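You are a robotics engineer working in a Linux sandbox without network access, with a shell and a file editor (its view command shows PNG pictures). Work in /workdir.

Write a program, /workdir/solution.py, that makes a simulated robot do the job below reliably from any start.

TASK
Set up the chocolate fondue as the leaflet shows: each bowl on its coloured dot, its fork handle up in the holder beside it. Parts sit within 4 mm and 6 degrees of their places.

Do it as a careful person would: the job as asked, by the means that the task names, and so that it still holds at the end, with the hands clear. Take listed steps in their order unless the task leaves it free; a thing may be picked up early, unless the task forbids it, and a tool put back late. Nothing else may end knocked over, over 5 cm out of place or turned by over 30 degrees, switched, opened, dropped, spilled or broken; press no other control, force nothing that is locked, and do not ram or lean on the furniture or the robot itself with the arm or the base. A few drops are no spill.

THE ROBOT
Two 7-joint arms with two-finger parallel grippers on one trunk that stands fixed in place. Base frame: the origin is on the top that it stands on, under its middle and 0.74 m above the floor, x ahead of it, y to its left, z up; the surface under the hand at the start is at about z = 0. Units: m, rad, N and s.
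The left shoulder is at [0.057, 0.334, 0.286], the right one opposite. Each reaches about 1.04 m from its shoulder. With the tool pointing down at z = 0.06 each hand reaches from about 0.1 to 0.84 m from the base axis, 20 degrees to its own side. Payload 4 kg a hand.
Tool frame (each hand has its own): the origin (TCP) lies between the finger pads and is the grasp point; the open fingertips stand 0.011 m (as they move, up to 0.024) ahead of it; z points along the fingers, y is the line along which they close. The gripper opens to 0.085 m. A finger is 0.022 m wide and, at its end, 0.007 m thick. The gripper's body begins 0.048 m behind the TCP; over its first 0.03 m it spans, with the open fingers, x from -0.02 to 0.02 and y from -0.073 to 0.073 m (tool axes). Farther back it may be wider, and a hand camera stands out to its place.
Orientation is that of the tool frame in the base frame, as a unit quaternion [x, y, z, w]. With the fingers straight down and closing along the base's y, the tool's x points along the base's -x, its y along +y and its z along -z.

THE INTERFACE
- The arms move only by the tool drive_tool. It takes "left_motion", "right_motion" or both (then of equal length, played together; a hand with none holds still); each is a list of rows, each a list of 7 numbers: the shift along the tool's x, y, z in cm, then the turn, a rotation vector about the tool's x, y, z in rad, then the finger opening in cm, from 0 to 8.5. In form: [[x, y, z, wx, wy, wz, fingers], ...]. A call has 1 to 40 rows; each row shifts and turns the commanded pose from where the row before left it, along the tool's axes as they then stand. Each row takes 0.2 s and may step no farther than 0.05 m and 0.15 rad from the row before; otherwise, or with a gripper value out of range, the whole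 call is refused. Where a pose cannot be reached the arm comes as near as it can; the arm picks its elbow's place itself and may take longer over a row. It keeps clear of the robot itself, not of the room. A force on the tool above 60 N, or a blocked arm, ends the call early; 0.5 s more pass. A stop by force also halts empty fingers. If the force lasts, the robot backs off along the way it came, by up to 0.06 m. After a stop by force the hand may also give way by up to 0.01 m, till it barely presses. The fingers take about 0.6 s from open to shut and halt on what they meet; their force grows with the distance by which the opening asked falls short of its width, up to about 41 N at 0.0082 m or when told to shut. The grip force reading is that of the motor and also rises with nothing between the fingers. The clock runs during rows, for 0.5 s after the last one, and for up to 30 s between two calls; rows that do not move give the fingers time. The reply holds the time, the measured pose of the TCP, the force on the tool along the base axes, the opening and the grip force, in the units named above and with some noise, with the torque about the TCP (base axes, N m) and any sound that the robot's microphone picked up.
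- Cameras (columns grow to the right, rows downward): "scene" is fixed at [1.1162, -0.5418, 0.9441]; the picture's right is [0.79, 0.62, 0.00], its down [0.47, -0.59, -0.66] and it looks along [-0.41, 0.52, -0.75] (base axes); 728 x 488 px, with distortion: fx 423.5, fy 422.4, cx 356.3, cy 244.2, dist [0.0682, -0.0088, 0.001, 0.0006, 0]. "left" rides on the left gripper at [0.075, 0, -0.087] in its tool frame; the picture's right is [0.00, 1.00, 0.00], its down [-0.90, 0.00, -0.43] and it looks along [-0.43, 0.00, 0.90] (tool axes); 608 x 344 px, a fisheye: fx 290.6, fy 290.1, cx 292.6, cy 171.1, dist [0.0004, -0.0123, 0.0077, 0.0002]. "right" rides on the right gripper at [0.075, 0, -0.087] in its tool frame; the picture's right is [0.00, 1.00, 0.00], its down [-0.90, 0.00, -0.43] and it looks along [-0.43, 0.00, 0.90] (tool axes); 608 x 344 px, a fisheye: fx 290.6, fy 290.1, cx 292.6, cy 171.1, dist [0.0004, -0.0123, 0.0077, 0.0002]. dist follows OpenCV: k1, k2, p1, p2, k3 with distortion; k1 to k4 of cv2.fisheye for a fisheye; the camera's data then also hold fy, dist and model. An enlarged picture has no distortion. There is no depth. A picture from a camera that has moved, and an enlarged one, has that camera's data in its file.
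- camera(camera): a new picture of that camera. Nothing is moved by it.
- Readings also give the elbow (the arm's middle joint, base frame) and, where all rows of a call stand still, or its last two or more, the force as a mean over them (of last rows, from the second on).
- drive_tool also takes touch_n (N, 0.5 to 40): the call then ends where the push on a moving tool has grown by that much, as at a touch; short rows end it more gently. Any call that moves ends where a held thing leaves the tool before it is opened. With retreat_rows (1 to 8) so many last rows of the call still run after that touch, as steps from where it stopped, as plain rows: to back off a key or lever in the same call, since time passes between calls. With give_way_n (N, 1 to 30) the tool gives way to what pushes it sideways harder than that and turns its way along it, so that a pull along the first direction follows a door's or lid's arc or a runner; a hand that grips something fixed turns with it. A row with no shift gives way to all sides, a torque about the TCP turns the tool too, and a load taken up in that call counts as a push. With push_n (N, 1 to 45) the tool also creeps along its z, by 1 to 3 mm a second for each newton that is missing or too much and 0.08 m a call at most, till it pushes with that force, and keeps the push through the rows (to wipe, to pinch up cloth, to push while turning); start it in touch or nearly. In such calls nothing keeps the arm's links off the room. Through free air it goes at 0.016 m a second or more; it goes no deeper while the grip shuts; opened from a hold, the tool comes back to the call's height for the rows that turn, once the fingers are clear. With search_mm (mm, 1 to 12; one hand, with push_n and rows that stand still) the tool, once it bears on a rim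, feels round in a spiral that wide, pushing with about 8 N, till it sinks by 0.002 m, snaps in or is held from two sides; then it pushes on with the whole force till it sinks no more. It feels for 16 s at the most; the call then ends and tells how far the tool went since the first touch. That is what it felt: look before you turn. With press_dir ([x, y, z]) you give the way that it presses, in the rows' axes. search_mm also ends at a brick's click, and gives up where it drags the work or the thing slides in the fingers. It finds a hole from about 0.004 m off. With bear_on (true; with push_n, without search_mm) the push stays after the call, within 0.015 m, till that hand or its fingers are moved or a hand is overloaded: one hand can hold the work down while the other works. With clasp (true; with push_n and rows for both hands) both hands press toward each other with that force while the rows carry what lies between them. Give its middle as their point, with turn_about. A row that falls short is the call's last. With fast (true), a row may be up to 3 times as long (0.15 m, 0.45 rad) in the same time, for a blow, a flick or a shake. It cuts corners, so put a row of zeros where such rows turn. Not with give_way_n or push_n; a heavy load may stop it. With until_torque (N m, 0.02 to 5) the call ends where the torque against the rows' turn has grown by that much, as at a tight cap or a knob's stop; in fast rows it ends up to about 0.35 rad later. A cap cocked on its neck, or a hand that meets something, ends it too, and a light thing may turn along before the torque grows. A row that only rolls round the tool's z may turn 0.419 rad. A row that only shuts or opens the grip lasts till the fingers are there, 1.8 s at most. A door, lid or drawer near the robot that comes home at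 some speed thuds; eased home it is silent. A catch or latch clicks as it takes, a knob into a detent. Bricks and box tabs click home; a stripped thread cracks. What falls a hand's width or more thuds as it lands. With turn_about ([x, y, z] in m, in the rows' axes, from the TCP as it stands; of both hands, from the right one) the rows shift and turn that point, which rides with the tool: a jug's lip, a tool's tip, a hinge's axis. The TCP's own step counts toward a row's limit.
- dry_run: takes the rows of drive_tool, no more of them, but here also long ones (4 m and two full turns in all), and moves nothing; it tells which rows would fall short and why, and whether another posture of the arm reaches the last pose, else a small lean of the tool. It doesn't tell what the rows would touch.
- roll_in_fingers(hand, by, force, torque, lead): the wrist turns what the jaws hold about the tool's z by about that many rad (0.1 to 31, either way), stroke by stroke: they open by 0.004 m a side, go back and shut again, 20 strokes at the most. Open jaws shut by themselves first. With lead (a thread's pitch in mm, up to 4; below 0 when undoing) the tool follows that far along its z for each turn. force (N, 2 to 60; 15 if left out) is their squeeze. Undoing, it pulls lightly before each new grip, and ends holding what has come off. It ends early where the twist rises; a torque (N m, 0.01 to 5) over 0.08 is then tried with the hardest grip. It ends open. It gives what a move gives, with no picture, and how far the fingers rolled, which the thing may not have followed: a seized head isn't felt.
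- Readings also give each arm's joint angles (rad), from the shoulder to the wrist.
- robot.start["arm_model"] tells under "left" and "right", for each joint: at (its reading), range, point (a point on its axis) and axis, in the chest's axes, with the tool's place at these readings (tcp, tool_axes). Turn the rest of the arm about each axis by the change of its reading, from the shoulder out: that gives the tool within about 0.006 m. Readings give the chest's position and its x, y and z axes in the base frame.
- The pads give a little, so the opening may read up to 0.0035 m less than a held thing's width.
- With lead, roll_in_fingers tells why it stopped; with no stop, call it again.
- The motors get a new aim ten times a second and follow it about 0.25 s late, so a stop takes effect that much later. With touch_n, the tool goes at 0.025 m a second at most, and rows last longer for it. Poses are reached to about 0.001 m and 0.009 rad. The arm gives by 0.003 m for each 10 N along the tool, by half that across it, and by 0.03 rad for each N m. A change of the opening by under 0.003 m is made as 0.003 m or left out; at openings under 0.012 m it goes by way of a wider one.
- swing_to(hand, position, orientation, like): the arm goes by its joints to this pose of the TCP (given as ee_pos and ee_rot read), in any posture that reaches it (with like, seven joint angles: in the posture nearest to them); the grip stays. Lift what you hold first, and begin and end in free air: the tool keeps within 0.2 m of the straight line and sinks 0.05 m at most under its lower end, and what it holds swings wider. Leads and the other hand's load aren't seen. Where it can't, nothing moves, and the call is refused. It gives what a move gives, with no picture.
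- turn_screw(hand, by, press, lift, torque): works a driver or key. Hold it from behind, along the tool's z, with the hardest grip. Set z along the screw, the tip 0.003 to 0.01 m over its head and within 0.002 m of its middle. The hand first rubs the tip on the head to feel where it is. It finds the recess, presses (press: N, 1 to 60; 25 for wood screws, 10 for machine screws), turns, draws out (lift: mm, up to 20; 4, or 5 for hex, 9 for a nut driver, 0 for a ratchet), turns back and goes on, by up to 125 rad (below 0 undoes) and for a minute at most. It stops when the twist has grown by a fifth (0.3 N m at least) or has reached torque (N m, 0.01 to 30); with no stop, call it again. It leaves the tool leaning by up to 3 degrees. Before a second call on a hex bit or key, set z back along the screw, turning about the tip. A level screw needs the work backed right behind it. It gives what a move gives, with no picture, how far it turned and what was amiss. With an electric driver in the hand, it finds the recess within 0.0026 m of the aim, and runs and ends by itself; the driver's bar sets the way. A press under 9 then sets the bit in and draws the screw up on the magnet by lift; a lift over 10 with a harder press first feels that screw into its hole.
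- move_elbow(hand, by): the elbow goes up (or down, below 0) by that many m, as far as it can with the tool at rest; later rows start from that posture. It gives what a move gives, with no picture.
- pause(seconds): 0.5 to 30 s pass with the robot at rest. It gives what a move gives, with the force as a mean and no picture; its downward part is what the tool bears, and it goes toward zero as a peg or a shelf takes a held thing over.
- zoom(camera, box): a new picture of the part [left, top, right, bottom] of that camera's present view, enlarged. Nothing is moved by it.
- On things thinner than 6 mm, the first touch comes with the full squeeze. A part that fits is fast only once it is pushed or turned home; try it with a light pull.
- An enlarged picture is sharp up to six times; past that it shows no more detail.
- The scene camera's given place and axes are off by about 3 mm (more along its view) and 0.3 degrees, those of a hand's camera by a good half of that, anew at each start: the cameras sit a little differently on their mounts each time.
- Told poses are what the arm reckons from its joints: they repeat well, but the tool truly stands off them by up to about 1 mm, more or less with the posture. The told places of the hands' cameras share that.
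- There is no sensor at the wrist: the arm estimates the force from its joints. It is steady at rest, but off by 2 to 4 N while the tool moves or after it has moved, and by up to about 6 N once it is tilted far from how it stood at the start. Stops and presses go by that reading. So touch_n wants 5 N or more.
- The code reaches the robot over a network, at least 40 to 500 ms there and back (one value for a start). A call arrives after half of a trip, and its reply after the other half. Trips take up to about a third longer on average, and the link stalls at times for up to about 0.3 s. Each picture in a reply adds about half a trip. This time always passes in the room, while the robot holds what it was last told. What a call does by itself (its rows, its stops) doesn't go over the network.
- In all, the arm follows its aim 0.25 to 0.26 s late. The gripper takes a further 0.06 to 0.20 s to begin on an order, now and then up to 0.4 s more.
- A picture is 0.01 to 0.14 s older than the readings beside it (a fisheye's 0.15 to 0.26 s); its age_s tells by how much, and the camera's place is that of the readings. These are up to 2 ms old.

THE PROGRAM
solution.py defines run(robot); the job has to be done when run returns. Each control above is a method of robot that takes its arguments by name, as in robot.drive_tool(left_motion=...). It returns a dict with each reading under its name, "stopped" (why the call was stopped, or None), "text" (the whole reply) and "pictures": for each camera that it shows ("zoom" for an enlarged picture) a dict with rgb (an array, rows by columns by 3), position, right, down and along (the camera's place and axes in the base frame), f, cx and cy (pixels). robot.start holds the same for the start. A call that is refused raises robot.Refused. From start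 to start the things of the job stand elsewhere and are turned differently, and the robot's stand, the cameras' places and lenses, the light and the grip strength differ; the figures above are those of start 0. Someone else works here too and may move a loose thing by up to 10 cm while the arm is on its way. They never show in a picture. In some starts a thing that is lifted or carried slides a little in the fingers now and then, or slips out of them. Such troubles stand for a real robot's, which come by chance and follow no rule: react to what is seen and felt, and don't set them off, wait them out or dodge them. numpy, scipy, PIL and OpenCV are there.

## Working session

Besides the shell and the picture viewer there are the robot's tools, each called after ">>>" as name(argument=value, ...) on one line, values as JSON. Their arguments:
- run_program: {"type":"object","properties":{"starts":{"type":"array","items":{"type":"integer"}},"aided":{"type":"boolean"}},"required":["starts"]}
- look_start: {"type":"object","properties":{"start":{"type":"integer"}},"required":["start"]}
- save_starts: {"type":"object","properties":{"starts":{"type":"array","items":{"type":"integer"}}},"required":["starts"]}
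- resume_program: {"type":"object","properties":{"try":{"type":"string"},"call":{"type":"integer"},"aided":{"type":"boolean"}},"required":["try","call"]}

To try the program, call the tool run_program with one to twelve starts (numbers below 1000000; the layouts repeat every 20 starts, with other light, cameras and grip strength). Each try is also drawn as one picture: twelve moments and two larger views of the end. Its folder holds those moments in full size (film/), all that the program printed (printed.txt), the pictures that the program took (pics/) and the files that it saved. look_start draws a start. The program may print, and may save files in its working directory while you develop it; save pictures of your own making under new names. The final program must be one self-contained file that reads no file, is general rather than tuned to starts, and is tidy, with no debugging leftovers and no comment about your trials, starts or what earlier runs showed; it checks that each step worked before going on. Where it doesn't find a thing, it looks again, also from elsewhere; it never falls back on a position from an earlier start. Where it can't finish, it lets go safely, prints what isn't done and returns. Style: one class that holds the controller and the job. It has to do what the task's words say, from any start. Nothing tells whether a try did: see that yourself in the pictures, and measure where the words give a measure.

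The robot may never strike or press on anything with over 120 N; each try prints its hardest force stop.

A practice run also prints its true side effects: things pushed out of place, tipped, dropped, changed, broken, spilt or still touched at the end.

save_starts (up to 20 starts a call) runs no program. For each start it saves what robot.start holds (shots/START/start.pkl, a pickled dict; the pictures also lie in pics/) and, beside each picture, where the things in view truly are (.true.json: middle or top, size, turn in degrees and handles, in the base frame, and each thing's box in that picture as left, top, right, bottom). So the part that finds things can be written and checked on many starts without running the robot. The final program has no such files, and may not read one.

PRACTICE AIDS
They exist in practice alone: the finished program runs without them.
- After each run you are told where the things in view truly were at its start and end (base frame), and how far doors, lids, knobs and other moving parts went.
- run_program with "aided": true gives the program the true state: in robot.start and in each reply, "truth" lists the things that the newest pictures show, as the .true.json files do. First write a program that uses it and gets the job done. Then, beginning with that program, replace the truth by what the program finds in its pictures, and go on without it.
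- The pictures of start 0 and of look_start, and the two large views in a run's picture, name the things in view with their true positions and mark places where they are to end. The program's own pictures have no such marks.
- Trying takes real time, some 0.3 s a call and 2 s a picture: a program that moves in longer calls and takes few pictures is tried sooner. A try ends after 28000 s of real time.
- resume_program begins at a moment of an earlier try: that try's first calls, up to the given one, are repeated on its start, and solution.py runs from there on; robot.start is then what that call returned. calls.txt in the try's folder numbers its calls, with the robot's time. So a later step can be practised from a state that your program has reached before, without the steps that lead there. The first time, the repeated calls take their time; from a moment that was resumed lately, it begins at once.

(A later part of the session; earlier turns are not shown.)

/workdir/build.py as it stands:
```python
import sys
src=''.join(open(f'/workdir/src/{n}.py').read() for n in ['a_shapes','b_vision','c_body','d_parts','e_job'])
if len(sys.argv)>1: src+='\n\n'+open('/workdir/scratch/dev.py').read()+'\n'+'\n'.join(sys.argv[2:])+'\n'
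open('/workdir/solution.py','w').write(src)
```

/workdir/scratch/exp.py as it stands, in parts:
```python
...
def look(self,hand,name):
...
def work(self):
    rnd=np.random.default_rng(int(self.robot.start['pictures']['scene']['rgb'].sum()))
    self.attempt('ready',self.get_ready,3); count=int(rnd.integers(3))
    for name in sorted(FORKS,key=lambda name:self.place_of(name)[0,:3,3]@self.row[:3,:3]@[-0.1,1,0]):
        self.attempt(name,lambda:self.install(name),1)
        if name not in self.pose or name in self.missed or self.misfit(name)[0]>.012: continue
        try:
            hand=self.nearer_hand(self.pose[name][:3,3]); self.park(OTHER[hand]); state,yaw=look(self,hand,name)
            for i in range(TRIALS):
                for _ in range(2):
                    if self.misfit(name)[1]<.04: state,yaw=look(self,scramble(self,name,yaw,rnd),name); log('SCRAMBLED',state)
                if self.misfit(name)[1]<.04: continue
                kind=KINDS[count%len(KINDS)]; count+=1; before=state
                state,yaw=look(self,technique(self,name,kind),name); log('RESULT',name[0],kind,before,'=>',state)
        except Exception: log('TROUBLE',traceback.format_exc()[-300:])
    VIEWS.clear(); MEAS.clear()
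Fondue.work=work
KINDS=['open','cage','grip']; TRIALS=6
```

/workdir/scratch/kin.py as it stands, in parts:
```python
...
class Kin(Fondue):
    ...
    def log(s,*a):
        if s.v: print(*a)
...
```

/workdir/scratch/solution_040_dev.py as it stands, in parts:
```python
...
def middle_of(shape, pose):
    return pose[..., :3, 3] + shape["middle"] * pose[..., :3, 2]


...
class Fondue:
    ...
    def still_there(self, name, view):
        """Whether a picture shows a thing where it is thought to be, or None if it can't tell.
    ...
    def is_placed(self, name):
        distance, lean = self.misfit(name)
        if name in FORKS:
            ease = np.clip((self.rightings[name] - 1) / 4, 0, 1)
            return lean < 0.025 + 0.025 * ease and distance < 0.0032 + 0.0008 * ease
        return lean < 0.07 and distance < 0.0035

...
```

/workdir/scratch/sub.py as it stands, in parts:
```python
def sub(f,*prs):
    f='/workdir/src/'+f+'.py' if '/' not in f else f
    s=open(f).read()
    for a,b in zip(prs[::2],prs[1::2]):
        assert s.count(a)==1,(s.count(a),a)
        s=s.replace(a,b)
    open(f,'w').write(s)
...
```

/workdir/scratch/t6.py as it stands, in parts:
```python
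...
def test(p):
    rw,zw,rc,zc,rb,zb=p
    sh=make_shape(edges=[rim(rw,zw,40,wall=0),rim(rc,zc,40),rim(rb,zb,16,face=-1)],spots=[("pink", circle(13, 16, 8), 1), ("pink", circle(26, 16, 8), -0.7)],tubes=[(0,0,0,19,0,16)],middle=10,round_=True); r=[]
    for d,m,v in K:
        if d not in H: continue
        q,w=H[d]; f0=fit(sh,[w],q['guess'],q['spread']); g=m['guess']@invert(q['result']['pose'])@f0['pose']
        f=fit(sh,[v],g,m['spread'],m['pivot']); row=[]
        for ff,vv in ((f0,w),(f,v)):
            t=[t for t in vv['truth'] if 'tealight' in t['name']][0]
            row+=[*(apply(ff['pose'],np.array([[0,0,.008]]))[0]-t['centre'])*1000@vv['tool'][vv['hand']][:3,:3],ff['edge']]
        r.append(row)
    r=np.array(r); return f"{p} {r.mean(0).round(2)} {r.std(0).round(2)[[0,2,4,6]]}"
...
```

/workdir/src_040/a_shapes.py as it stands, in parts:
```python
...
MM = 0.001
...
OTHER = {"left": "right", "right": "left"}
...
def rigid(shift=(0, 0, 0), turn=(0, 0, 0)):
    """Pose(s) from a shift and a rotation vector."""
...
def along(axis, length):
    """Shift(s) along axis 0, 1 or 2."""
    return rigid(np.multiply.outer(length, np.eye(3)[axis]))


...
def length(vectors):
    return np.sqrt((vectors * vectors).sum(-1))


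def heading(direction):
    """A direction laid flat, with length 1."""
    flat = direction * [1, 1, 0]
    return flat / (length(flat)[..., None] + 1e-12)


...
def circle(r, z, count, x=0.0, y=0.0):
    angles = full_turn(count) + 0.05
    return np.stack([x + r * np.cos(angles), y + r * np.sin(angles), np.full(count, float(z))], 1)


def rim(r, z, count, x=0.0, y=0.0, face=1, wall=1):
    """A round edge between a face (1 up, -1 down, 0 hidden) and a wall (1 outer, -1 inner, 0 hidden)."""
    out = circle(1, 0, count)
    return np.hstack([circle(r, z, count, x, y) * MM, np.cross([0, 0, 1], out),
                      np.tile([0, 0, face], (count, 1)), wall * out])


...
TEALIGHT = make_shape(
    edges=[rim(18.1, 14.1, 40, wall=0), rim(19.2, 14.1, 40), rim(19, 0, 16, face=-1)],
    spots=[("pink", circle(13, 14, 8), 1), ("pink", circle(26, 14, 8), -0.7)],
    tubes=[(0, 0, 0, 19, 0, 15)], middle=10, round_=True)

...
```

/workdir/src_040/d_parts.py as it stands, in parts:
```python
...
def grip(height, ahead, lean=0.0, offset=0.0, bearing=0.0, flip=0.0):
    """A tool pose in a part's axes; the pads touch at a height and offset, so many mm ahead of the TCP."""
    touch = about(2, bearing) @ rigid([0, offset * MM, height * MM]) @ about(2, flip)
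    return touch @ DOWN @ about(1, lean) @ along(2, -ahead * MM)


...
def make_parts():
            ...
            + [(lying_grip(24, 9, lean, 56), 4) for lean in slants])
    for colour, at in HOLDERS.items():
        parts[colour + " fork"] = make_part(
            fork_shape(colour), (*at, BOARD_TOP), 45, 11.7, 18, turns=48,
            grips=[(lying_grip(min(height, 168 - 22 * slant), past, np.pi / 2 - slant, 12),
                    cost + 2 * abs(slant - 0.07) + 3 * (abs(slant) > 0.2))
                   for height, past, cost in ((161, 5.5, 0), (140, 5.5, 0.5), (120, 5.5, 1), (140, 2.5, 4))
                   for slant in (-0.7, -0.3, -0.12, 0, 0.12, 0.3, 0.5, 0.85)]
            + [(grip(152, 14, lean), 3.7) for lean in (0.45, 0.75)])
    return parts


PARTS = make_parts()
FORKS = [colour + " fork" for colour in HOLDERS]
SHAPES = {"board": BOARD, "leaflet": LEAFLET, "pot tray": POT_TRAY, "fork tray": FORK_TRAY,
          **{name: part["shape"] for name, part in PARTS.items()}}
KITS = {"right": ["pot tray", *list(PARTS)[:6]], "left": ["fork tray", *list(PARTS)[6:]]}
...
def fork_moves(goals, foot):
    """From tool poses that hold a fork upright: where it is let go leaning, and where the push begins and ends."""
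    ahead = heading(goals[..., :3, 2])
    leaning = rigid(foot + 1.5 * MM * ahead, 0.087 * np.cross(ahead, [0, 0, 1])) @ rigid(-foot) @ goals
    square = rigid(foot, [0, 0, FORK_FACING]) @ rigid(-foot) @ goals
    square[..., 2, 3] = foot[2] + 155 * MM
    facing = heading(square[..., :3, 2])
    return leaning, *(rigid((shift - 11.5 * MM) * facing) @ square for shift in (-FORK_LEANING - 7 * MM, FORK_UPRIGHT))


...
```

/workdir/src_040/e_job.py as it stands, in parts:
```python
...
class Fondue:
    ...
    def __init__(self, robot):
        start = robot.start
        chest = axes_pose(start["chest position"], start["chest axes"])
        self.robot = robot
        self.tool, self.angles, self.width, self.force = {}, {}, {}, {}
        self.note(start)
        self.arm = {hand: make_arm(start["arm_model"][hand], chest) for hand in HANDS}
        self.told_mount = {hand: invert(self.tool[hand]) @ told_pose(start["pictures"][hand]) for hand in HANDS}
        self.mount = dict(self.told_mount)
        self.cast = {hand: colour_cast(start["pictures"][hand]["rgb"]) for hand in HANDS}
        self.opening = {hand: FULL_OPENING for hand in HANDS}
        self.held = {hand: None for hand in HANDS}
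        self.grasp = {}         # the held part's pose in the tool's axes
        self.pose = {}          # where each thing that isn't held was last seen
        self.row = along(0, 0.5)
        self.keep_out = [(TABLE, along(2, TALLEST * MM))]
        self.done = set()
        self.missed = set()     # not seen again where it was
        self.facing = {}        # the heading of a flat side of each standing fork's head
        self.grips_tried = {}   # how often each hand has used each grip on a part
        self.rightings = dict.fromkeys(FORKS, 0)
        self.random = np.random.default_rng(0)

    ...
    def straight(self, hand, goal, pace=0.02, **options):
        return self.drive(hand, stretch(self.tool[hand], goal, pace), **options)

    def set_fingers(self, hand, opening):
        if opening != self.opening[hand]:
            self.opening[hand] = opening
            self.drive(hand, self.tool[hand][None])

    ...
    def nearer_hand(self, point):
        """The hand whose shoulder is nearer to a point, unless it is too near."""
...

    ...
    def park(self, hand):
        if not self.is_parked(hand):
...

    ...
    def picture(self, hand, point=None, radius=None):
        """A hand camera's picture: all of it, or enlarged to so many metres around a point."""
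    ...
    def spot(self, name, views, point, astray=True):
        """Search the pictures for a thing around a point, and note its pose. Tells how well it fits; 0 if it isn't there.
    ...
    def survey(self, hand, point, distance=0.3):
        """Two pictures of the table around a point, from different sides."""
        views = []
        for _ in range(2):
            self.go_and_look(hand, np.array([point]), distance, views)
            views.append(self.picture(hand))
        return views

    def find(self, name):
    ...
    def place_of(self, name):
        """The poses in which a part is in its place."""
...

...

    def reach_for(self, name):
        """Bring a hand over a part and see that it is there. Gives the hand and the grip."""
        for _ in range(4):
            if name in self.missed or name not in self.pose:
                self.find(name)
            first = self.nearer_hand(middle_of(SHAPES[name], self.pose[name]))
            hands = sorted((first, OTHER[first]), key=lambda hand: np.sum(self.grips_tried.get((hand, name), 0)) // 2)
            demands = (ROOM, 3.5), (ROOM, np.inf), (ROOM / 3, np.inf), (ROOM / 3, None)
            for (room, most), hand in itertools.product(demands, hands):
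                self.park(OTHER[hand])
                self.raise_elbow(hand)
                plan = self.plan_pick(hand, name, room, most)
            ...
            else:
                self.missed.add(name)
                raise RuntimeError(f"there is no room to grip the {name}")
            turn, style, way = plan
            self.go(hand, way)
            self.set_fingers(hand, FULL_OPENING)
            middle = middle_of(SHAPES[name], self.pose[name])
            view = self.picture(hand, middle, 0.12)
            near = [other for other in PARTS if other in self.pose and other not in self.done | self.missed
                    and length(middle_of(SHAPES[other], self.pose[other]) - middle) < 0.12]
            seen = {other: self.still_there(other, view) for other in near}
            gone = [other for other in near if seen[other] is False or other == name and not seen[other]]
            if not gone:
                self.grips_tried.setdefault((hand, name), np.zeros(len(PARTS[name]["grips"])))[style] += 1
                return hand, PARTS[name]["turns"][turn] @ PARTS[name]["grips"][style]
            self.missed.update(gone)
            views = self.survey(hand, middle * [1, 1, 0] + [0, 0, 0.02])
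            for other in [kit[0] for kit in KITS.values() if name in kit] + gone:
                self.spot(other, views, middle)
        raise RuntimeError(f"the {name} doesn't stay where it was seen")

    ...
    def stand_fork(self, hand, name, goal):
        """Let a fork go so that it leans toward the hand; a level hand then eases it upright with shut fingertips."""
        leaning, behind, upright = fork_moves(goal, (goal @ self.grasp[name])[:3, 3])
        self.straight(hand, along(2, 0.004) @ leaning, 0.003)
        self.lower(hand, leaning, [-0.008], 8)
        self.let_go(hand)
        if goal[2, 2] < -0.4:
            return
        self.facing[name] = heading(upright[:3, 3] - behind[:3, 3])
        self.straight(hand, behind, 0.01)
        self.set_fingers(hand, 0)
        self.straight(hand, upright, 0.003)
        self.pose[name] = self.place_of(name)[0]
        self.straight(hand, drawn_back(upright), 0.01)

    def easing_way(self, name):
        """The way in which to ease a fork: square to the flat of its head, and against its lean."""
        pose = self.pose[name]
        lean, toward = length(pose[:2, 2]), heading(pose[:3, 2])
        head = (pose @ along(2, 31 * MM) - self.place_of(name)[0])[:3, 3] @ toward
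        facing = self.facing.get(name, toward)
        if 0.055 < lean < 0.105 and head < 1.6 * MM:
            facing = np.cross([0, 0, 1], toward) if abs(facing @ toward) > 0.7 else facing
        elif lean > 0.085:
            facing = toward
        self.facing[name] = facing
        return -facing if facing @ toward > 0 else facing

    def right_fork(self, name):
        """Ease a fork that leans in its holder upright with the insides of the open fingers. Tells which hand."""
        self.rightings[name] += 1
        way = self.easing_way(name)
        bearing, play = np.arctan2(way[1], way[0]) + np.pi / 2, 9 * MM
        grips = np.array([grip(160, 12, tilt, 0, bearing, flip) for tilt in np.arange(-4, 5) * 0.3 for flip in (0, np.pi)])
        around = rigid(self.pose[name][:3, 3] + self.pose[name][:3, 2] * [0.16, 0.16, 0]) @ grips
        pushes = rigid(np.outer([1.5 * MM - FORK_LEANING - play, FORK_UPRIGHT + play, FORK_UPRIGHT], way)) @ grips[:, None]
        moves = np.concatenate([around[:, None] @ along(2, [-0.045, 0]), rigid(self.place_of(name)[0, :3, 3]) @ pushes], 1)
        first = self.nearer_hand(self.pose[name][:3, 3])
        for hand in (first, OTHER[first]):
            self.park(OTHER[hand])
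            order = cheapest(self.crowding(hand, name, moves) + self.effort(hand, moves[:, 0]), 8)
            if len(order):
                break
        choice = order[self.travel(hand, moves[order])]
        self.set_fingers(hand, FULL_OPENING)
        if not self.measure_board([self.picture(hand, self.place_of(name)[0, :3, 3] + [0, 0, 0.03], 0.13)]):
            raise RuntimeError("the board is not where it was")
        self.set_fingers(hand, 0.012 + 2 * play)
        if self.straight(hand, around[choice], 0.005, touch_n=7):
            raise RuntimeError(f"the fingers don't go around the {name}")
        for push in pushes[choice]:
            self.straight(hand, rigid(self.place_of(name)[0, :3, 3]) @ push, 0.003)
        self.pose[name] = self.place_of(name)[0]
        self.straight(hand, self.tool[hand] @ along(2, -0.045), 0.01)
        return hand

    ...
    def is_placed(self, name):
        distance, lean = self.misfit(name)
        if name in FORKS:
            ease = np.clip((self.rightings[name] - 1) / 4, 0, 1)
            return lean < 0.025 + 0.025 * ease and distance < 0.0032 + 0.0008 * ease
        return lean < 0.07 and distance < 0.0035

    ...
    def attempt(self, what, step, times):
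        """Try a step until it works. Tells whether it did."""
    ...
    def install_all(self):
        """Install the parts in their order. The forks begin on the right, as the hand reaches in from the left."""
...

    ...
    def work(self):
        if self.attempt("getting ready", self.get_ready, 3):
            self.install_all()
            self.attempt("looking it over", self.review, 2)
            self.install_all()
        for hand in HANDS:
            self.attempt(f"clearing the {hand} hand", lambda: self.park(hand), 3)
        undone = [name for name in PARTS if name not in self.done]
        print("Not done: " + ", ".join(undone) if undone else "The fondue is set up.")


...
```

View /workdir/scratch/a.png

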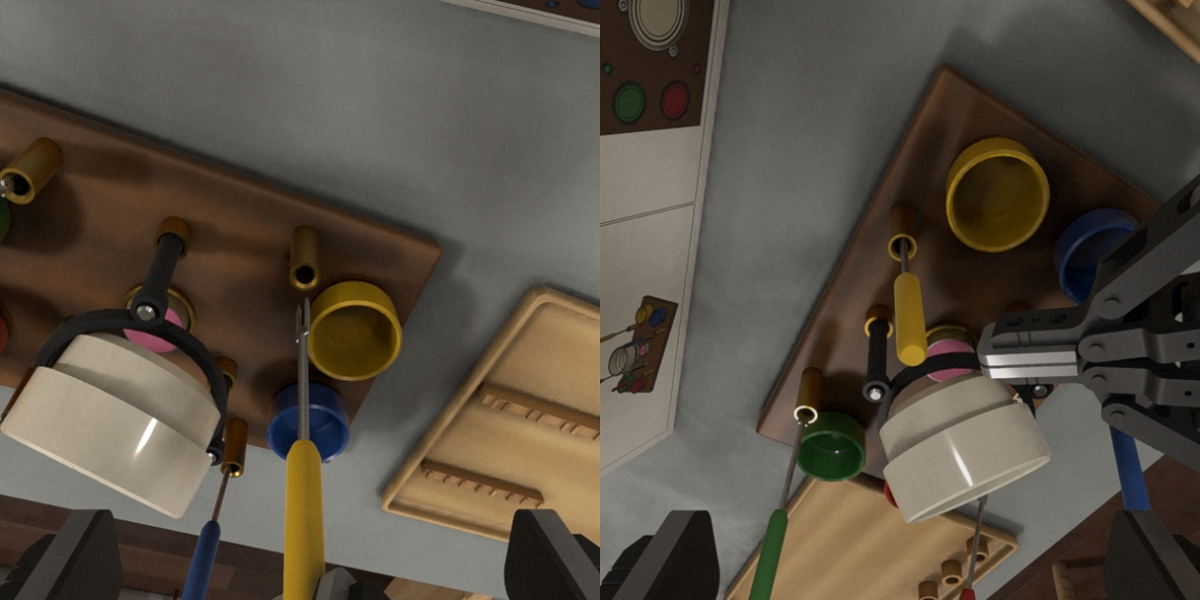

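```bash
cd /workdir/scratch && cat sub.py && cat > ed.py <<'E'
from sub import *
import re
J='/workdir/src/e_job.py'; P='/workdir/src/d_parts.py'; A='/workdir/src/a_shapes.py'
def rep(f,a,b):
    s=open(f).read(); assert s.count(a)==1,(s.count(a),a); open(f,'w').write(s.replace(a,b))
def span(f,a,b,new):
    s=open(f).read(); i=s.index(a); j=s.index(b,i); open(f,'w').write(s[:i]+new+s[j:])
rep(A,'''rim(18.1, 14.1, 40, wall=0), rim(19.2, 14.1, 40), rim(19, 0, 16, face=-1)''','''rim(18, 16, 40, wall=0), rim(19, 15.5, 40), rim(19, 0.5, 16, face=-1)''')
rep(A,'''circle(13, 14, 8), 1), ("pink", circle(26, 14, 8)''','''circle(13, 16, 8), 1), ("pink", circle(26, 16, 8)''')
rep(A,'''tubes=[(0, 0, 0, 19, 0, 15)]''','''tubes=[(0, 0, 0, 19, 0, 16)]''')
rep(P,'for lean in (0.45, 0.75)])','for lean in (-0.2, 0.75)])')
rep(P,'(shift - 11.5 * MM)','(shift - 11 * MM)')
rep(J,'''        self.facing = {}        # the heading of a flat side of each standing fork's head
''','')
rep(J,'''        self.rightings = dict.fromkeys(FORKS, 0)
''','''        self.easings = {name: [] for name in FORKS}     # the ways in which each fork has been eased so far
''')
rep(J,'''        self.facing[name] = heading(upright[:3, 3] - behind[:3, 3])
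''','')
span(J,'    def easing_way(self, name):','        first = self.nearer_hand(self.pose[name][:3, 3])\n        for hand in (first','''    def right_fork(self, name):
        """Ease a fork that leans in its holder upright with the inside of a finger. Tells which hand.

        A fork that has fallen back is eased farther the next time, and one that has gone too far less far.
        """
        pose, place, ways = self.pose[name], self.place_of(name)[0, :3, 3], self.easings[name]
        handle, play = pose[:3, 3] + pose[:3, 2] * [0.16, 0.16, 0], 9 * MM
        way = heading(place - handle)
        ways.append(way)
        shift = (0.7 + 19 * length(pose[:2, 2]) + 0.5 * sum(a @ b for a, b in zip(ways, ways[1:]))) * MM
        bearing = np.arctan2(way[1], way[0]) + np.pi / 2
        grips = np.array([grip(160, 12, tilt, 0, bearing, flip) for tilt in np.arange(-4, 5) * 0.3 for flip in (0, np.pi)])
        around, eased, free = rigid([handle, place + (shift + play) * way, place + shift * way])[:, None] @ grips
        moves = np.stack([around @ along(2, -0.045), around, eased, free], 1)
''')
rep(J,'''        first = self.nearer_hand(self.pose[name][:3, 3])
        for hand in (first, OTHER[first]):
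            self.park(OTHER[hand])
            order''','''        first = self.nearer_hand(place)
        for hand in (first, OTHER[first]):
            self.park(OTHER[hand])
            order''')
rep(J,'self.picture(hand, self.place_of(name)[0, :3, 3] + [0, 0, 0.03], 0.13)','self.picture(hand, place + [0, 0, 0.03], 0.13)')
span(J,'        self.set_fingers(hand, 0.012 + 2 * play)','        self.pose[name] = self.place_of(name)[0]\n        self.straight(hand, self.tool[hand] @ along(2, -0.045)','''        _, around, eased, free = rigid(self.place_of(name)[0, :3, 3] - place) @ moves[choice]
        self.set_fingers(hand, 0.012 + 2 * play)
        if self.straight(hand, around, 0.005, touch_n=7):
            raise RuntimeError(f"the fingers don't go around the {name}")
        self.straight(hand, eased, 0.003)
        self.straight(hand, free, 0.003)
''')
rep(J,'np.clip((self.rightings[name] - 1) / 4, 0, 1)','np.clip((len(self.easings[name]) - 2) / 8, 0, 1)')
rep(J,'''        for _ in range(4):
            if name in self.missed''','''        confirmed = set()
        for _ in range(4):
            if name in self.missed''')
rep(J,'''other not in self.done | self.missed
''','''other not in self.done | self.missed | confirmed
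''')
span(J,'''            self.missed.update(gone)
''','''        raise RuntimeError(f"the {name} doesn't stay''','''            confirmed = self.look_around(hand, gone, middle)
''')
rep(J,'''    def reach_for(self, name):''','''    def look_around(self, hand, names, point):
        """Look near a point for parts that seem to be gone, and for their tray. Tells which haven't moved after all."""
        before = {name: middle_of(SHAPES[name], pose) for name, pose in self.pose.items()}
        trays = [tray for tray, *_ in KITS.values() if tray in before and length(before[tray] - point) < 0.17]
        self.missed.update(names)
        views = self.survey(hand, point * [1, 1, 0] + [0, 0, 0.02])
        found = [name for name in trays + names if self.spot(name, views, point)]
        return {name for name in found if length(middle_of(SHAPES[name], self.pose[name]) - before[name]) < 0.004}

    def reach_for(self, name):''')
rep(J,'''            self.attempt("looking it over", self.review, 2)
            self.install_all()
''','''            for _ in range(2):
                if self.attempt("looking it over", self.review, 2) and self.done == set(PARTS):
                    break
                self.install_all()
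''')
E
python3 ed.py && cd .. && grep -n "POT_TRAY =\|FORK_TRAY =\|def tray" -A7 src/a_shapes.py | head -40; sed -n '/def reach_for/,/def take(/p' src/e_job.py | tail -18; cat scratch/kin4.py; grep -n "hands" scratch/kin3.py
```

```text
def sub(f,*prs):
    f='/workdir/src/'+f+'.py' if '/' not in f else f
    s=open(f).read()
    for a,b in zip(prs[::2],prs[1::2]):
        assert s.count(a)==1,(s.count(a),a)
        s=s.replace(a,b)
    open(f,'w').write(s)
def between(f,a,b,new):
    f='/workdir/src/'+f+'.py'; s=open(f).read(); i=s.index(a); j=s.index(b,i+1) if b else len(s); open(f,'w').write(s[:i]+new+s[j:])
198:def tray_shape(edges, tubes=(), boxes=()):
199-    rims = [(s * 110, 0, 7, 2.5, 135, 8) for s in (-1, 1)] + [(0, s * 132.5, 7, 112.5, 2.5, 8) for s in (-1, 1)]
200-    floor = [(x, y, 5) for x in (-95, -30, 30, 95) for y in (-120, -40, 40, 120)]
201-    around = [(x, y, 0) for x in (-130, 130) for y in (-100, 0, 100)]
202-    return make_shape(edges=[border(112.5, 135, 12, 12), border(108.5, 131, 14, 12), *edges], tubes=tubes,
203-                      spots=[("wood", floor, 1), ("wood", around, -0.5)],
204-                      boxes=[(0, 0, 0, 112.5, 135, 5), *rims, *boxes], middle=13)
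205-
--
207:POT_TRAY = tray_shape([rim(10, 25, 10, *at) for at in LEG_CUPS], tubes=[(*at, 6.8, 10, 0, 25) for at in LEG_CUPS])
208:FORK_TRAY = tray_shape([border(3.75, 56, z, 10, x, -65)[:20] for x, z in ((-28.5, 21), (55.7, 17))],
209-                       boxes=[(x, -65, 12, 3.75, 56, 12) for x in (-28.5, 55.7)])
210-
211-# The leaflet is its printed face, with its z out of the paper; it leans back from its lower edge.
212-LEAFLET = make_shape(
213-    edges=[border(152.5, 210, 0, 16), border(35.5, 54.5, 0, 5, 105.5, 101)],
214-    spots=[("brown", [(78, 100, 0), (105, 65, 0), (105, 135, 0), (-67, -150, 0), (-55, -70, 0), (-55, -30, 0)], 1),
215-           ("brown", [(20, 150, 0), (105, -170, 0), (105, 0, 0), (105, 185, 0), (-130, 100, 0)], -1)],
                self.missed.add(name)
                raise RuntimeError(f"there is no room to grip the {name}")
            turn, style, way = plan
            self.go(hand, way)
            self.set_fingers(hand, FULL_OPENING)
            middle = middle_of(SHAPES[name], self.pose[name])
            view = self.picture(hand, middle, 0.12)
            near = [other for other in PARTS if other in self.pose and other not in self.done | self.missed | confirmed
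                    and length(middle_of(SHAPES[other], self.pose[other]) - middle) < 0.12]
            seen = {other: self.still_there(other, view) for other in near}
            gone = [other for other in near if seen[other] is False or other == name and not seen[other]]
            if not gone:
                self.grips_tried.setdefault((hand, name), np.zeros(len(PARTS[name]["grips"])))[style] += 1
                return hand, PARTS[name]["turns"][turn] @ PARTS[name]["grips"][style]
            confirmed = self.look_around(hand, gone, middle)
        raise RuntimeError(f"the {name} doesn't stay where it was seen")

    def take(self, name):
"""every fork is left caught in its holder's mouth once"""
from kin import *
class K(Kin):
    failed=()
    def tip(s,name):
        P=s.place_of(name)[0]; s.true[name]=P
        if name not in s.failed:
            s.failed+=(name,); l=s.random.uniform(.2,.62); s.true[name]=P@along(2,.045)@about(2,s.random.uniform(0,6.3))@about(1,l)@along(2,-.013); s.hands+='(%.1f)'%l
def one(n):
    import io,contextlib
    k=K(n); k.random=np.random.default_rng(n); out=io.StringIO()
    for p in list(PARTS)[:10]: k.true[p]=k.true['board']@PARTS[p]['place']
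    ready=k.get_ready
    def g():
        ready()
        for p in list(PARTS)[:10]: k.pose[p]=k.true[p]; k.done.add(p)
    k.get_ready=g
    with contextlib.redirect_stdout(out): k.work()
    return f"{n} {k.hands} {[l for l in out.getvalue().strip().splitlines() if 't stand in' not in l][-3:]} {[x for x in k.notes if 'strained' not in x and 'costly' not in x][:5]}"
if __name__=='__main__':
    from multiprocessing import Pool
    for r in Pool().imap(one,[int(a) for a in sys.argv[1:]] or [23,28]+[n for n in range(20) if n not in (3,8)]): print(r,flush=True)
```

```bash
cd /workdir/scratch && cat > ed.py <<'E'
from sub import *
sub('e_job','self.done | self.missed | confirmed','self.done | self.missed',
'seen = {other: self.still_there(other, view) for other in near}','seen = {other: self.still_there(other, view) for other in near} | dict.fromkeys(confirmed, True)')
s=open('exp.py').read(); i=s.index("                kind=KINDS"); j=s.index("        except Exception")
s=s[:i]+'''                self.easings[name]=[]; states=[state]
                for k in range(9):
                    state,yaw=look(self,self.right_fork(name),name); states.append(state)
                    if self.is_placed(name): break
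                t=[t for t in TRUTH['last'] if name.replace(' fork',' fondue fork') in t['name']][0]; b=[t for t in TRUTH['last'] if 'fondue board' in t['name']]
                true=length((np.array(t['centre'])-b[0]['centre']-self.pose['board'][:3,:3]@PARTS[name]['place'][:3,3])[:2])*1000 if b else -1
                log('SERIES',name[0],' '.join(x.split()[3] for x in states),'off',state.split()[5],'true %.1f'%true,'tilt',t['tilt'])
'''+s[j:].replace('TRIALS=6','TRIALS=3')
s=s.replace("state,yaw=look(self,hand,name)\n","state,yaw=look(self,hand,name); log('FIRST',state)\n")
open('exp2.py','w').write(s)
E
python3 ed.py; cd ..; python3 build.py; cd scratch; (TIPS=1 python3 kin.py > k1.txt 2>&1; python3 kin4.py > k4.txt 2>&1) & sleep 240; cd /workdir; cat scratch/k1.txt | cut -c1-200; head -12 scratch/kin.py | cut -c1-160
```

```text
multiprocessing.pool.RemoteTraceback: 
"""
Traceback (most recent call last):
  File "/workdir/scratch/kin.py", line 106, in one
    with contextlib.redirect_stdout(sys.stdout if v else out): k.work()
                                                               ~~~~~~^^
  File "<string>", line 1772, in work
  File "<string>", line 1757, in install_all
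  File "<string>", line 1694, in attempt
  File "<string>", line 1757, in <lambda>
  File "<string>", line 1745, in install
  File "/workdir/scratch/kin.py", line 89, in stand_fork
    super().stand_fork(hand,name,goal); s.tip(name); s.hands+='%d'%round(np.degrees(np.arctan2(*goal[1::-1,2])))
                                        ~~~~~^^^^^^
  File "/workdir/scratch/kin.py", line 87, in tip
    a=s.random.uniform(0,6.3); P=s.place_of(name)[0]; s.true[name]=P@about(2,a)@along(0,-.002)@about(1,.122) if s.rightings[name]<TIPS else P
                                                                                                                ^^^^^^^^^^^
AttributeError: 'Kin' object has no attribute 'rightings'
"""

The above exception was the direct cause of the following exception:

Traceback (most recent call last):
  File "/workdir/scratch/kin.py", line 112, in <module>
    for r in Pool().imap(one,[23,28]+[n for n in range(20) if n not in (3,8)]): print(r,flush=True)
             ~~~~~~~~~~~^^^^^^^^^^^^^^^^^^^^^^^^^^^^^^^^^^^^^^^^^^^^^^^^^^^^^^
AttributeError: 'Kin' object has no attribute 'rightings'
"""kinematic dry harness: python3 kin.py START [v]"""
import sys,json,pickle,time
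exec(''.join(open(f'/workdir/src/{n}.py').read() for n in ['a_shapes','b_vision','c_body','d_parts','e_job']))
def layout(n):
    T=json.load(open(f'/workdir/shots/{n}/pics/000_scene.true.json'))['things']; P={}; k=0
    for t in T:
        nm=t['name']; c=np.array(t['centre']); yaw=np.radians(t['yaw']-90); z=t['foot_top_z'][0]
        if 'board' in nm: P['board']=rigid([*c[:2],0],[0,0,yaw])
        elif 'leg' in nm: k+=1; P[f'leg {k}']=rigid([*c[:2],z]); ly=yaw
        elif 'tealight' in nm: P['tealight']=rigid([*c[:2],z])
        elif 'ring' in nm: P['ring']=rigid([*c[:2],z],[0,0,yaw])@along(0,0.0073)
        elif 'fondue pot' in nm: P['pot']=rigid([*c[:2],z])
```

```bash
cd /workdir/scratch && sed -i 's/s.rightings\[name\]/len(s.easings[name])/' kin.py && (while pgrep -f kin4.py >/dev/null; do sleep 5; done; TIPS=1 python3 kin.py > k1.txt 2>&1) >/dev/null 2>&1 &
cd /workdir && python3 build.py dev "$(cat scratch/exp2.py)" && python3 -c "import solution"
```

```text
(no output)
```

>>> run_program(starts=[0,4,6,11,19,23], aided=true)

```text
start 0: the program ran to its end; ended at 1628 s after 740 calls; force stops 0; side effects: none; picture: runs/042_start0/film.png
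truly, at the start (base frame, m): fondue board middle [0.55, -0.007, 0.032], turned 94.0 degrees; black leg middle [0.75, -0.308, 0.049], turned 92.0 degrees; black leg middle [0.749, -0.261, 0.049], turned 92.0 degrees; black leg middle [0.747, -0.214, 0.049], turned 92.0 degrees; pink tealight middle [0.614, -0.4, 0.013], turned 92.0 degrees; pot ring middle [0.635, -0.272, 0.01], turned 92.0 degrees; fondue pot middle [0.721, -0.397, 0.036], turned 92.0 degrees; red dip bowl middle [0.742, 0.414, 0.023], turned 81.0 degrees; red fondue fork middle [0.65, 0.285, 0.023], turned 82.0 degrees; green dip bowl middle [0.689, 0.358, 0.023], turned 81.0 degrees; green fondue fork middle [0.641, 0.225, 0.023], turned 82.0 degrees; yellow dip bowl middle [0.65, 0.429, 0.023], turned 81.0 degrees; yellow fondue fork middle [0.655, 0.314, 0.023], turned 82.0 degrees; blue dip bowl middle [0.597, 0.372, 0.023], turned 81.0 degrees; blue fondue fork middle [0.645, 0.255, 0.023], turned 82.0 degrees; fondue set leaflet middle [0.297, -0.069, 0.133], turned 93.0 degrees
truly, at the end (base frame, m): fondue board middle [0.55, -0.007, 0.032], turned 94.0 degrees; black leg middle [0.75, -0.308, 0.049], turned 92.0 degrees; black leg middle [0.749, -0.261, 0.049], turned 92.0 degrees; black leg middle [0.747, -0.214, 0.049], turned 92.0 degrees; pink tealight middle [0.614, -0.4, 0.013], turned 92.0 degrees; pot ring middle [0.635, -0.272, 0.01], turned 92.0 degrees; fondue pot middle [0.721, -0.397, 0.036], turned 92.0 degrees; red dip bowl middle [0.741, 0.415, 0.023], turned 81.0 degrees; red fondue fork middle [0.632, -0.07, 0.104], turned -36.0 degrees; green dip bowl middle [0.689, 0.358, 0.023], turned 81.0 degrees; green fondue fork middle [0.48, -0.081, 0.104], turned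 -15.0 degrees; yellow dip bowl middle [0.65, 0.429, 0.023], turned 81.0 degrees; yellow fondue fork middle [0.469, 0.054, 0.104], turned -4.0 degrees; blue dip bowl middle [0.597, 0.372, 0.023], turned 81.0 degrees; blue fondue fork middle [0.621, 0.069, 0.104], turned 14.0 degrees; fondue set leaflet middle [0.297, -0.069, 0.133], turned 93.0 degrees

start 4: the program ran to its end; ended at 1504 s after 662 calls; force stops 0; side effects: none; picture: runs/042_start4/film.png
truly, at the start (base frame, m): fondue board middle [0.5, 0.045, 0.032], turned 85.0 degrees; black leg middle [0.692, -0.268, 0.049], turned 94.0 degrees; black leg middle [0.689, -0.221, 0.049], turned 94.0 degrees; black leg middle [0.686, -0.174, 0.049], turned 94.0 degrees; pink tealight middle [0.558, -0.364, 0.013], turned 94.0 degrees; pot ring middle [0.549, -0.222, 0.01], turned 27.0 degrees; fondue pot middle [0.664, -0.358, 0.036], turned 94.0 degrees; red dip bowl middle [0.672, 0.47, 0.023], turned 96.0 degrees; red fondue fork middle [0.616, 0.321, 0.023], turned 96.0 degrees; green dip bowl middle [0.636, 0.402, 0.023], turned 96.0 degrees; green fondue fork middle [0.622, 0.262, 0.023], turned 96.0 degrees; yellow dip bowl middle [0.579, 0.461, 0.023], turned 96.0 degrees; yellow fondue fork middle [0.613, 0.351, 0.023], turned 96.0 degrees; blue dip bowl middle [0.543, 0.393, 0.023], turned 96.0 degrees; blue fondue fork middle [0.619, 0.292, 0.023], turned 96.0 degrees; fondue set leaflet middle [0.254, -0.052, 0.133], turned 87.0 degrees
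truly, at the end (base frame, m): fondue board middle [0.5, 0.045, 0.032], turned 85.0 degrees; black leg middle [0.692, -0.268, 0.049], turned 94.0 degrees; black leg middle [0.689, -0.221, 0.049], turned 94.0 degrees; black leg middle [0.686, -0.174, 0.049], turned 94.0 degrees; pink tealight middle [0.558, -0.364, 0.013], turned 94.0 degrees; pot ring middle [0.549, -0.222, 0.01], turned 27.0 degrees; fondue pot middle [0.664, -0.358, 0.036], turned 94.0 degrees; red dip bowl middle [0.672, 0.47, 0.023], turned 96.0 degrees; red fondue fork middle [0.572, -0.034, 0.104], turned 22.0 degrees; green dip bowl middle [0.636, 0.402, 0.023], turned 96.0 degrees; green fondue fork middle [0.419, -0.016, 0.104], turned 10.0 degrees; yellow dip bowl middle [0.579, 0.461, 0.023], turned 96.0 degrees; yellow fondue fork middle [0.43, 0.12, 0.104], turned -35.0 degrees; blue dip bowl middle [0.543, 0.393, 0.023], turned 96.0 degrees; blue fondue fork middle [0.583, 0.11, 0.104], turned -43.0 degrees; toy boat middle [0.45, -0.5, 0.018], turned 160.0 degrees

start 6: the program ran to its end; ended at 1524 s after 736 calls; force stops 0; side effects: none; picture: runs/042_start6/film.png
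truly, at the start (base frame, m): fondue board middle [0.456, -0.003, 0.032], turned 86.0 degrees; black leg middle [0.574, -0.305, 0.049], turned 101.0 degrees; black leg middle [0.565, -0.259, 0.049], turned 101.0 degrees; black leg middle [0.555, -0.213, 0.049], turned 101.0 degrees; pink tealight middle [0.467, -0.407, 0.013], turned 121.0 degrees; pot ring middle [0.455, -0.289, 0.01], turned 101.0 degrees; fondue pot middle [0.559, -0.398, 0.036], turned 101.0 degrees; red dip bowl middle [0.609, 0.427, 0.023], turned 95.0 degrees; red fondue fork middle [0.552, 0.279, 0.023], turned 96.0 degrees; green dip bowl middle [0.572, 0.359, 0.023], turned 95.0 degrees; green fondue fork middle [0.558, 0.219, 0.023], turned 96.0 degrees; yellow dip bowl middle [0.516, 0.418, 0.023], turned 95.0 degrees; yellow fondue fork middle [0.55, 0.308, 0.023], turned 96.0 degrees; blue dip bowl middle [0.48, 0.35, 0.023], turned 95.0 degrees; blue fondue fork middle [0.555, 0.249, 0.023], turned 96.0 degrees; pot tray middle [0.5, -0.333, 0.013], turned 101.0 degrees
truly, at the end (base frame, m): fondue board middle [0.456, -0.003, 0.032], turned 86.0 degrees; black leg middle [0.574, -0.305, 0.049], turned 101.0 degrees; black leg middle [0.565, -0.259, 0.049], turned 101.0 degrees; black leg middle [0.555, -0.213, 0.049], turned 101.0 degrees; pink tealight middle [0.467, -0.407, 0.013], turned 121.0 degrees; pot ring middle [0.455, -0.289, 0.01], turned 101.0 degrees; fondue pot middle [0.559, -0.398, 0.036], turned 101.0 degrees; red dip bowl middle [0.609, 0.427, 0.023], turned 95.0 degrees; red fondue fork middle [0.525, -0.081, 0.104], turned -24.0 degrees; green dip bowl middle [0.572, 0.359, 0.023], turned 95.0 degrees; green fondue fork middle [0.375, -0.064, 0.104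], turned -4.0 degrees; yellow dip bowl middle [0.516, 0.418, 0.023], turned 95.0 degrees; yellow fondue fork middle [0.385, 0.075, 0.104], turned -5.0 degrees; blue dip bowl middle [0.48, 0.35, 0.023], turned 95.0 degrees; blue fondue fork middle [0.537, 0.059, 0.104], turned 13.0 degrees; fondue set leaflet middle [0.193, -0.051, 0.133], turned 83.0 degrees

start 11: the program ran to its end; ended at 1572 s after 746 calls; force stops 0; side effects: none; picture: runs/042_start11/film.png
truly, at the start (base frame, m): fondue board middle [0.566, -0.006, 0.032], turned 89.0 degrees; black leg middle [0.725, -0.315, 0.049], turned 88.0 degrees; black leg middle [0.727, -0.268, 0.049], turned 88.0 degrees; black leg middle [0.729, -0.221, 0.049], turned 88.0 degrees; pink tealight middle [0.582, -0.396, 0.013], turned 88.0 degrees; pot ring middle [0.613, -0.27, 0.01], turned 88.0 degrees; fondue pot middle [0.676, -0.406, 0.036], turned 4.0 degrees; red dip bowl middle [0.723, 0.424, 0.023], turned 86.0 degrees; red fondue fork middle [0.642, 0.287, 0.023], turned 86.0 degrees; green dip bowl middle [0.676, 0.363, 0.023], turned 86.0 degrees; green fondue fork middle [0.638, 0.227, 0.023], turned 86.0 degrees; yellow dip bowl middle [0.63, 0.431, 0.023], turned 86.0 degrees; yellow fondue fork middle [0.645, 0.317, 0.023], turned 86.0 degrees; blue dip bowl middle [0.583, 0.37, 0.023], turned 86.0 degrees; blue fondue fork middle [0.64, 0.257, 0.023], turned 86.0 degrees; fondue set leaflet middle [0.295, -0.011, 0.133], turned 101.0 degrees
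truly, at the end (base frame, m): fondue board middle [0.566, -0.006, 0.032], turned 89.0 degrees; black leg middle [0.725, -0.315, 0.049], turned 88.0 degrees; black leg middle [0.727, -0.268, 0.049], turned 88.0 degrees; black leg middle [0.729, -0.221, 0.049], turned 88.0 degrees; pink tealight middle [0.582, -0.396, 0.013], turned 88.0 degrees; pot ring middle [0.613, -0.27, 0.01], turned 88.0 degrees; fondue pot middle [0.676, -0.406, 0.036], turned 4.0 degrees; red dip bowl middle [0.723, 0.424, 0.023], turned 86.0 degrees; red fondue fork middle [0.642, -0.079, 0.104], turned 26.0 degrees; green dip bowl middle [0.676, 0.363, 0.023], turned 86.0 degrees; green fondue fork middle [0.489, -0.077, 0.104], turned -6.0 degrees; yellow dip bowl middle [0.63, 0.431, 0.023], turned 86.0 degrees; yellow fondue fork middle [0.491, 0.067, 0.104], turned 24.0 degrees; blue dip bowl middle [0.583, 0.37, 0.023], turned 86.0 degrees; blue fondue fork middle [0.644, 0.06, 0.104], turned 8.0 degrees; fondue set leaflet middle [0.295, -0.011, 0.133], turned 101.0 degrees

start 19: the program ran to its end; ended at 1564 s after 734 calls; force stops 0; side effects: none; picture: runs/042_start19/film.png
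truly, at the start (base frame, m): fondue board middle [0.579, -0.009, 0.032], turned -98.0 degrees; black leg middle [0.717, -0.316, 0.049], turned 99.0 degrees; black leg middle [0.71, -0.27, 0.049], turned 99.0 degrees; black leg middle [0.702, -0.224, 0.049], turned 99.0 degrees; pink tealight middle [0.595, -0.394, 0.013], turned 140.0 degrees; pot ring middle [0.599, -0.295, 0.01], turned 99.0 degrees; fondue pot middle [0.699, -0.408, 0.036], turned 99.0 degrees; red dip bowl middle [0.683, 0.425, 0.023], turned 80.0 degrees; red fondue fork middle [0.59, 0.296, 0.023], turned 81.0 degrees; green dip bowl middle [0.63, 0.369, 0.023], turned 80.0 degrees; green fondue fork middle [0.58, 0.237, 0.023], turned 81.0 degrees; yellow dip bowl middle [0.591, 0.44, 0.023], turned 80.0 degrees; yellow fondue fork middle [0.595, 0.326, 0.023], turned 81.0 degrees; blue dip bowl middle [0.538, 0.385, 0.023], turned 80.0 degrees; blue fondue fork middle [0.585, 0.267, 0.023], turned 81.0 degrees; fondue set leaflet middle [0.341, -0.085, 0.133], turned 88.0 degrees
truly, at the end (base frame, m): fondue board middle [0.579, -0.009, 0.032], turned -98.0 degrees; black leg middle [0.717, -0.316, 0.049], turned 99.0 degrees; black leg middle [0.71, -0.27, 0.049], turned 99.0 degrees; black leg middle [0.702, -0.224, 0.049], turned 99.0 degrees; pink tealight middle [0.595, -0.394, 0.013], turned 140.0 degrees; pot ring middle [0.599, -0.295, 0.01], turned 99.0 degrees; fondue pot middle [0.699, -0.408, 0.036], turned 99.0 degrees; red dip bowl middle [0.683, 0.425, 0.023], turned 80.0 degrees; red fondue fork middle [0.513, 0.072, 0.104], turned -79.0 degrees; green dip bowl middle [0.63, 0.369, 0.023], turned 80.0 degrees; green fondue fork middle [0.666, 0.047, 0.104], turned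 23.0 degrees; yellow dip bowl middle [0.591, 0.44, 0.023], turned 80.0 degrees; yellow fondue fork middle [0.646, -0.09, 0.104], turned 60.0 degrees; blue dip bowl middle [0.538, 0.385, 0.023], turned 80.0 degrees; blue fondue fork middle [0.496, -0.065, 0.104], turned -50.0 degrees; fondue set leaflet middle [0.341, -0.085, 0.133], turned 88.0 degrees

start 23: the program ran to its end; ended at 1689 s after 713 calls; force stops 0; side effects: none; picture: runs/042_start23/film.png
truly, at the start (base frame, m): fondue board middle [0.403, 0.078, 0.032], turned 45.0 degrees; black leg middle [0.29, -0.219, 0.049], turned 46.0 degrees; black leg middle [0.322, -0.185, 0.049], turned 46.0 degrees; black leg middle [0.354, -0.15, 0.049], turned 46.0 degrees; pink tealight middle [0.138, -0.204, 0.013], turned 83.0 degrees; pot ring middle [0.235, -0.111, 0.01], turned 46.0 degrees; fondue pot middle [0.214, -0.283, 0.036], turned -152.0 degrees; red dip bowl middle [0.785, 0.275, 0.023], turned 38.0 degrees; red fondue fork middle [0.629, 0.242, 0.023], turned 39.0 degrees; green dip bowl middle [0.708, 0.269, 0.023], turned 38.0 degrees; green fondue fork middle [0.582, 0.205, 0.023], turned 39.0 degrees; yellow dip bowl middle [0.727, 0.348, 0.023], turned 38.0 degrees; yellow fondue fork middle [0.653, 0.261, 0.023], turned 39.0 degrees; blue dip bowl middle [0.65, 0.342, 0.023], turned 38.0 degrees; blue fondue fork middle [0.606, 0.224, 0.023], turned 39.0 degrees; pot tray middle [0.225, -0.174, 0.013], turned 47.0 degrees
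truly, at the end (base frame, m): fondue board middle [0.403, 0.078, 0.032], turned 45.0 degrees; black leg middle [0.29, -0.219, 0.049], turned 46.0 degrees; black leg middle [0.322, -0.185, 0.049], turned 46.0 degrees; black leg middle [0.354, -0.15, 0.049], turned 46.0 degrees; pink tealight middle [0.138, -0.204, 0.013], turned 83.0 degrees; pot ring middle [0.235, -0.111, 0.01], turned 46.0 degrees; fondue pot middle [0.214, -0.283, 0.036], turned -152.0 degrees; red dip bowl middle [0.785, 0.275, 0.023], turned 38.0 degrees; red fondue fork middle [0.405, -0.027, 0.104], turned -54.0 degrees; green dip bowl middle [0.708, 0.269, 0.023], turned 38.0 degrees; green fondue fork middle [0.299, 0.08, 0.104], turned -22.0 degrees; yellow dip bowl middle [0.727, 0.348, 0.023], turned 38.0 degrees; yellow fondue fork middle [0.401, 0.182, 0.104], turned -60.0 degrees; blue dip bowl middle [0.65, 0.342, 0.023], turned 38.0 degrees; blue fondue fork middle [0.508, 0.076, 0.104], turned -27.0 degrees; fondue set leaflet middle [0.219, 0.245, 0.133], turned 49.0 degrees
```

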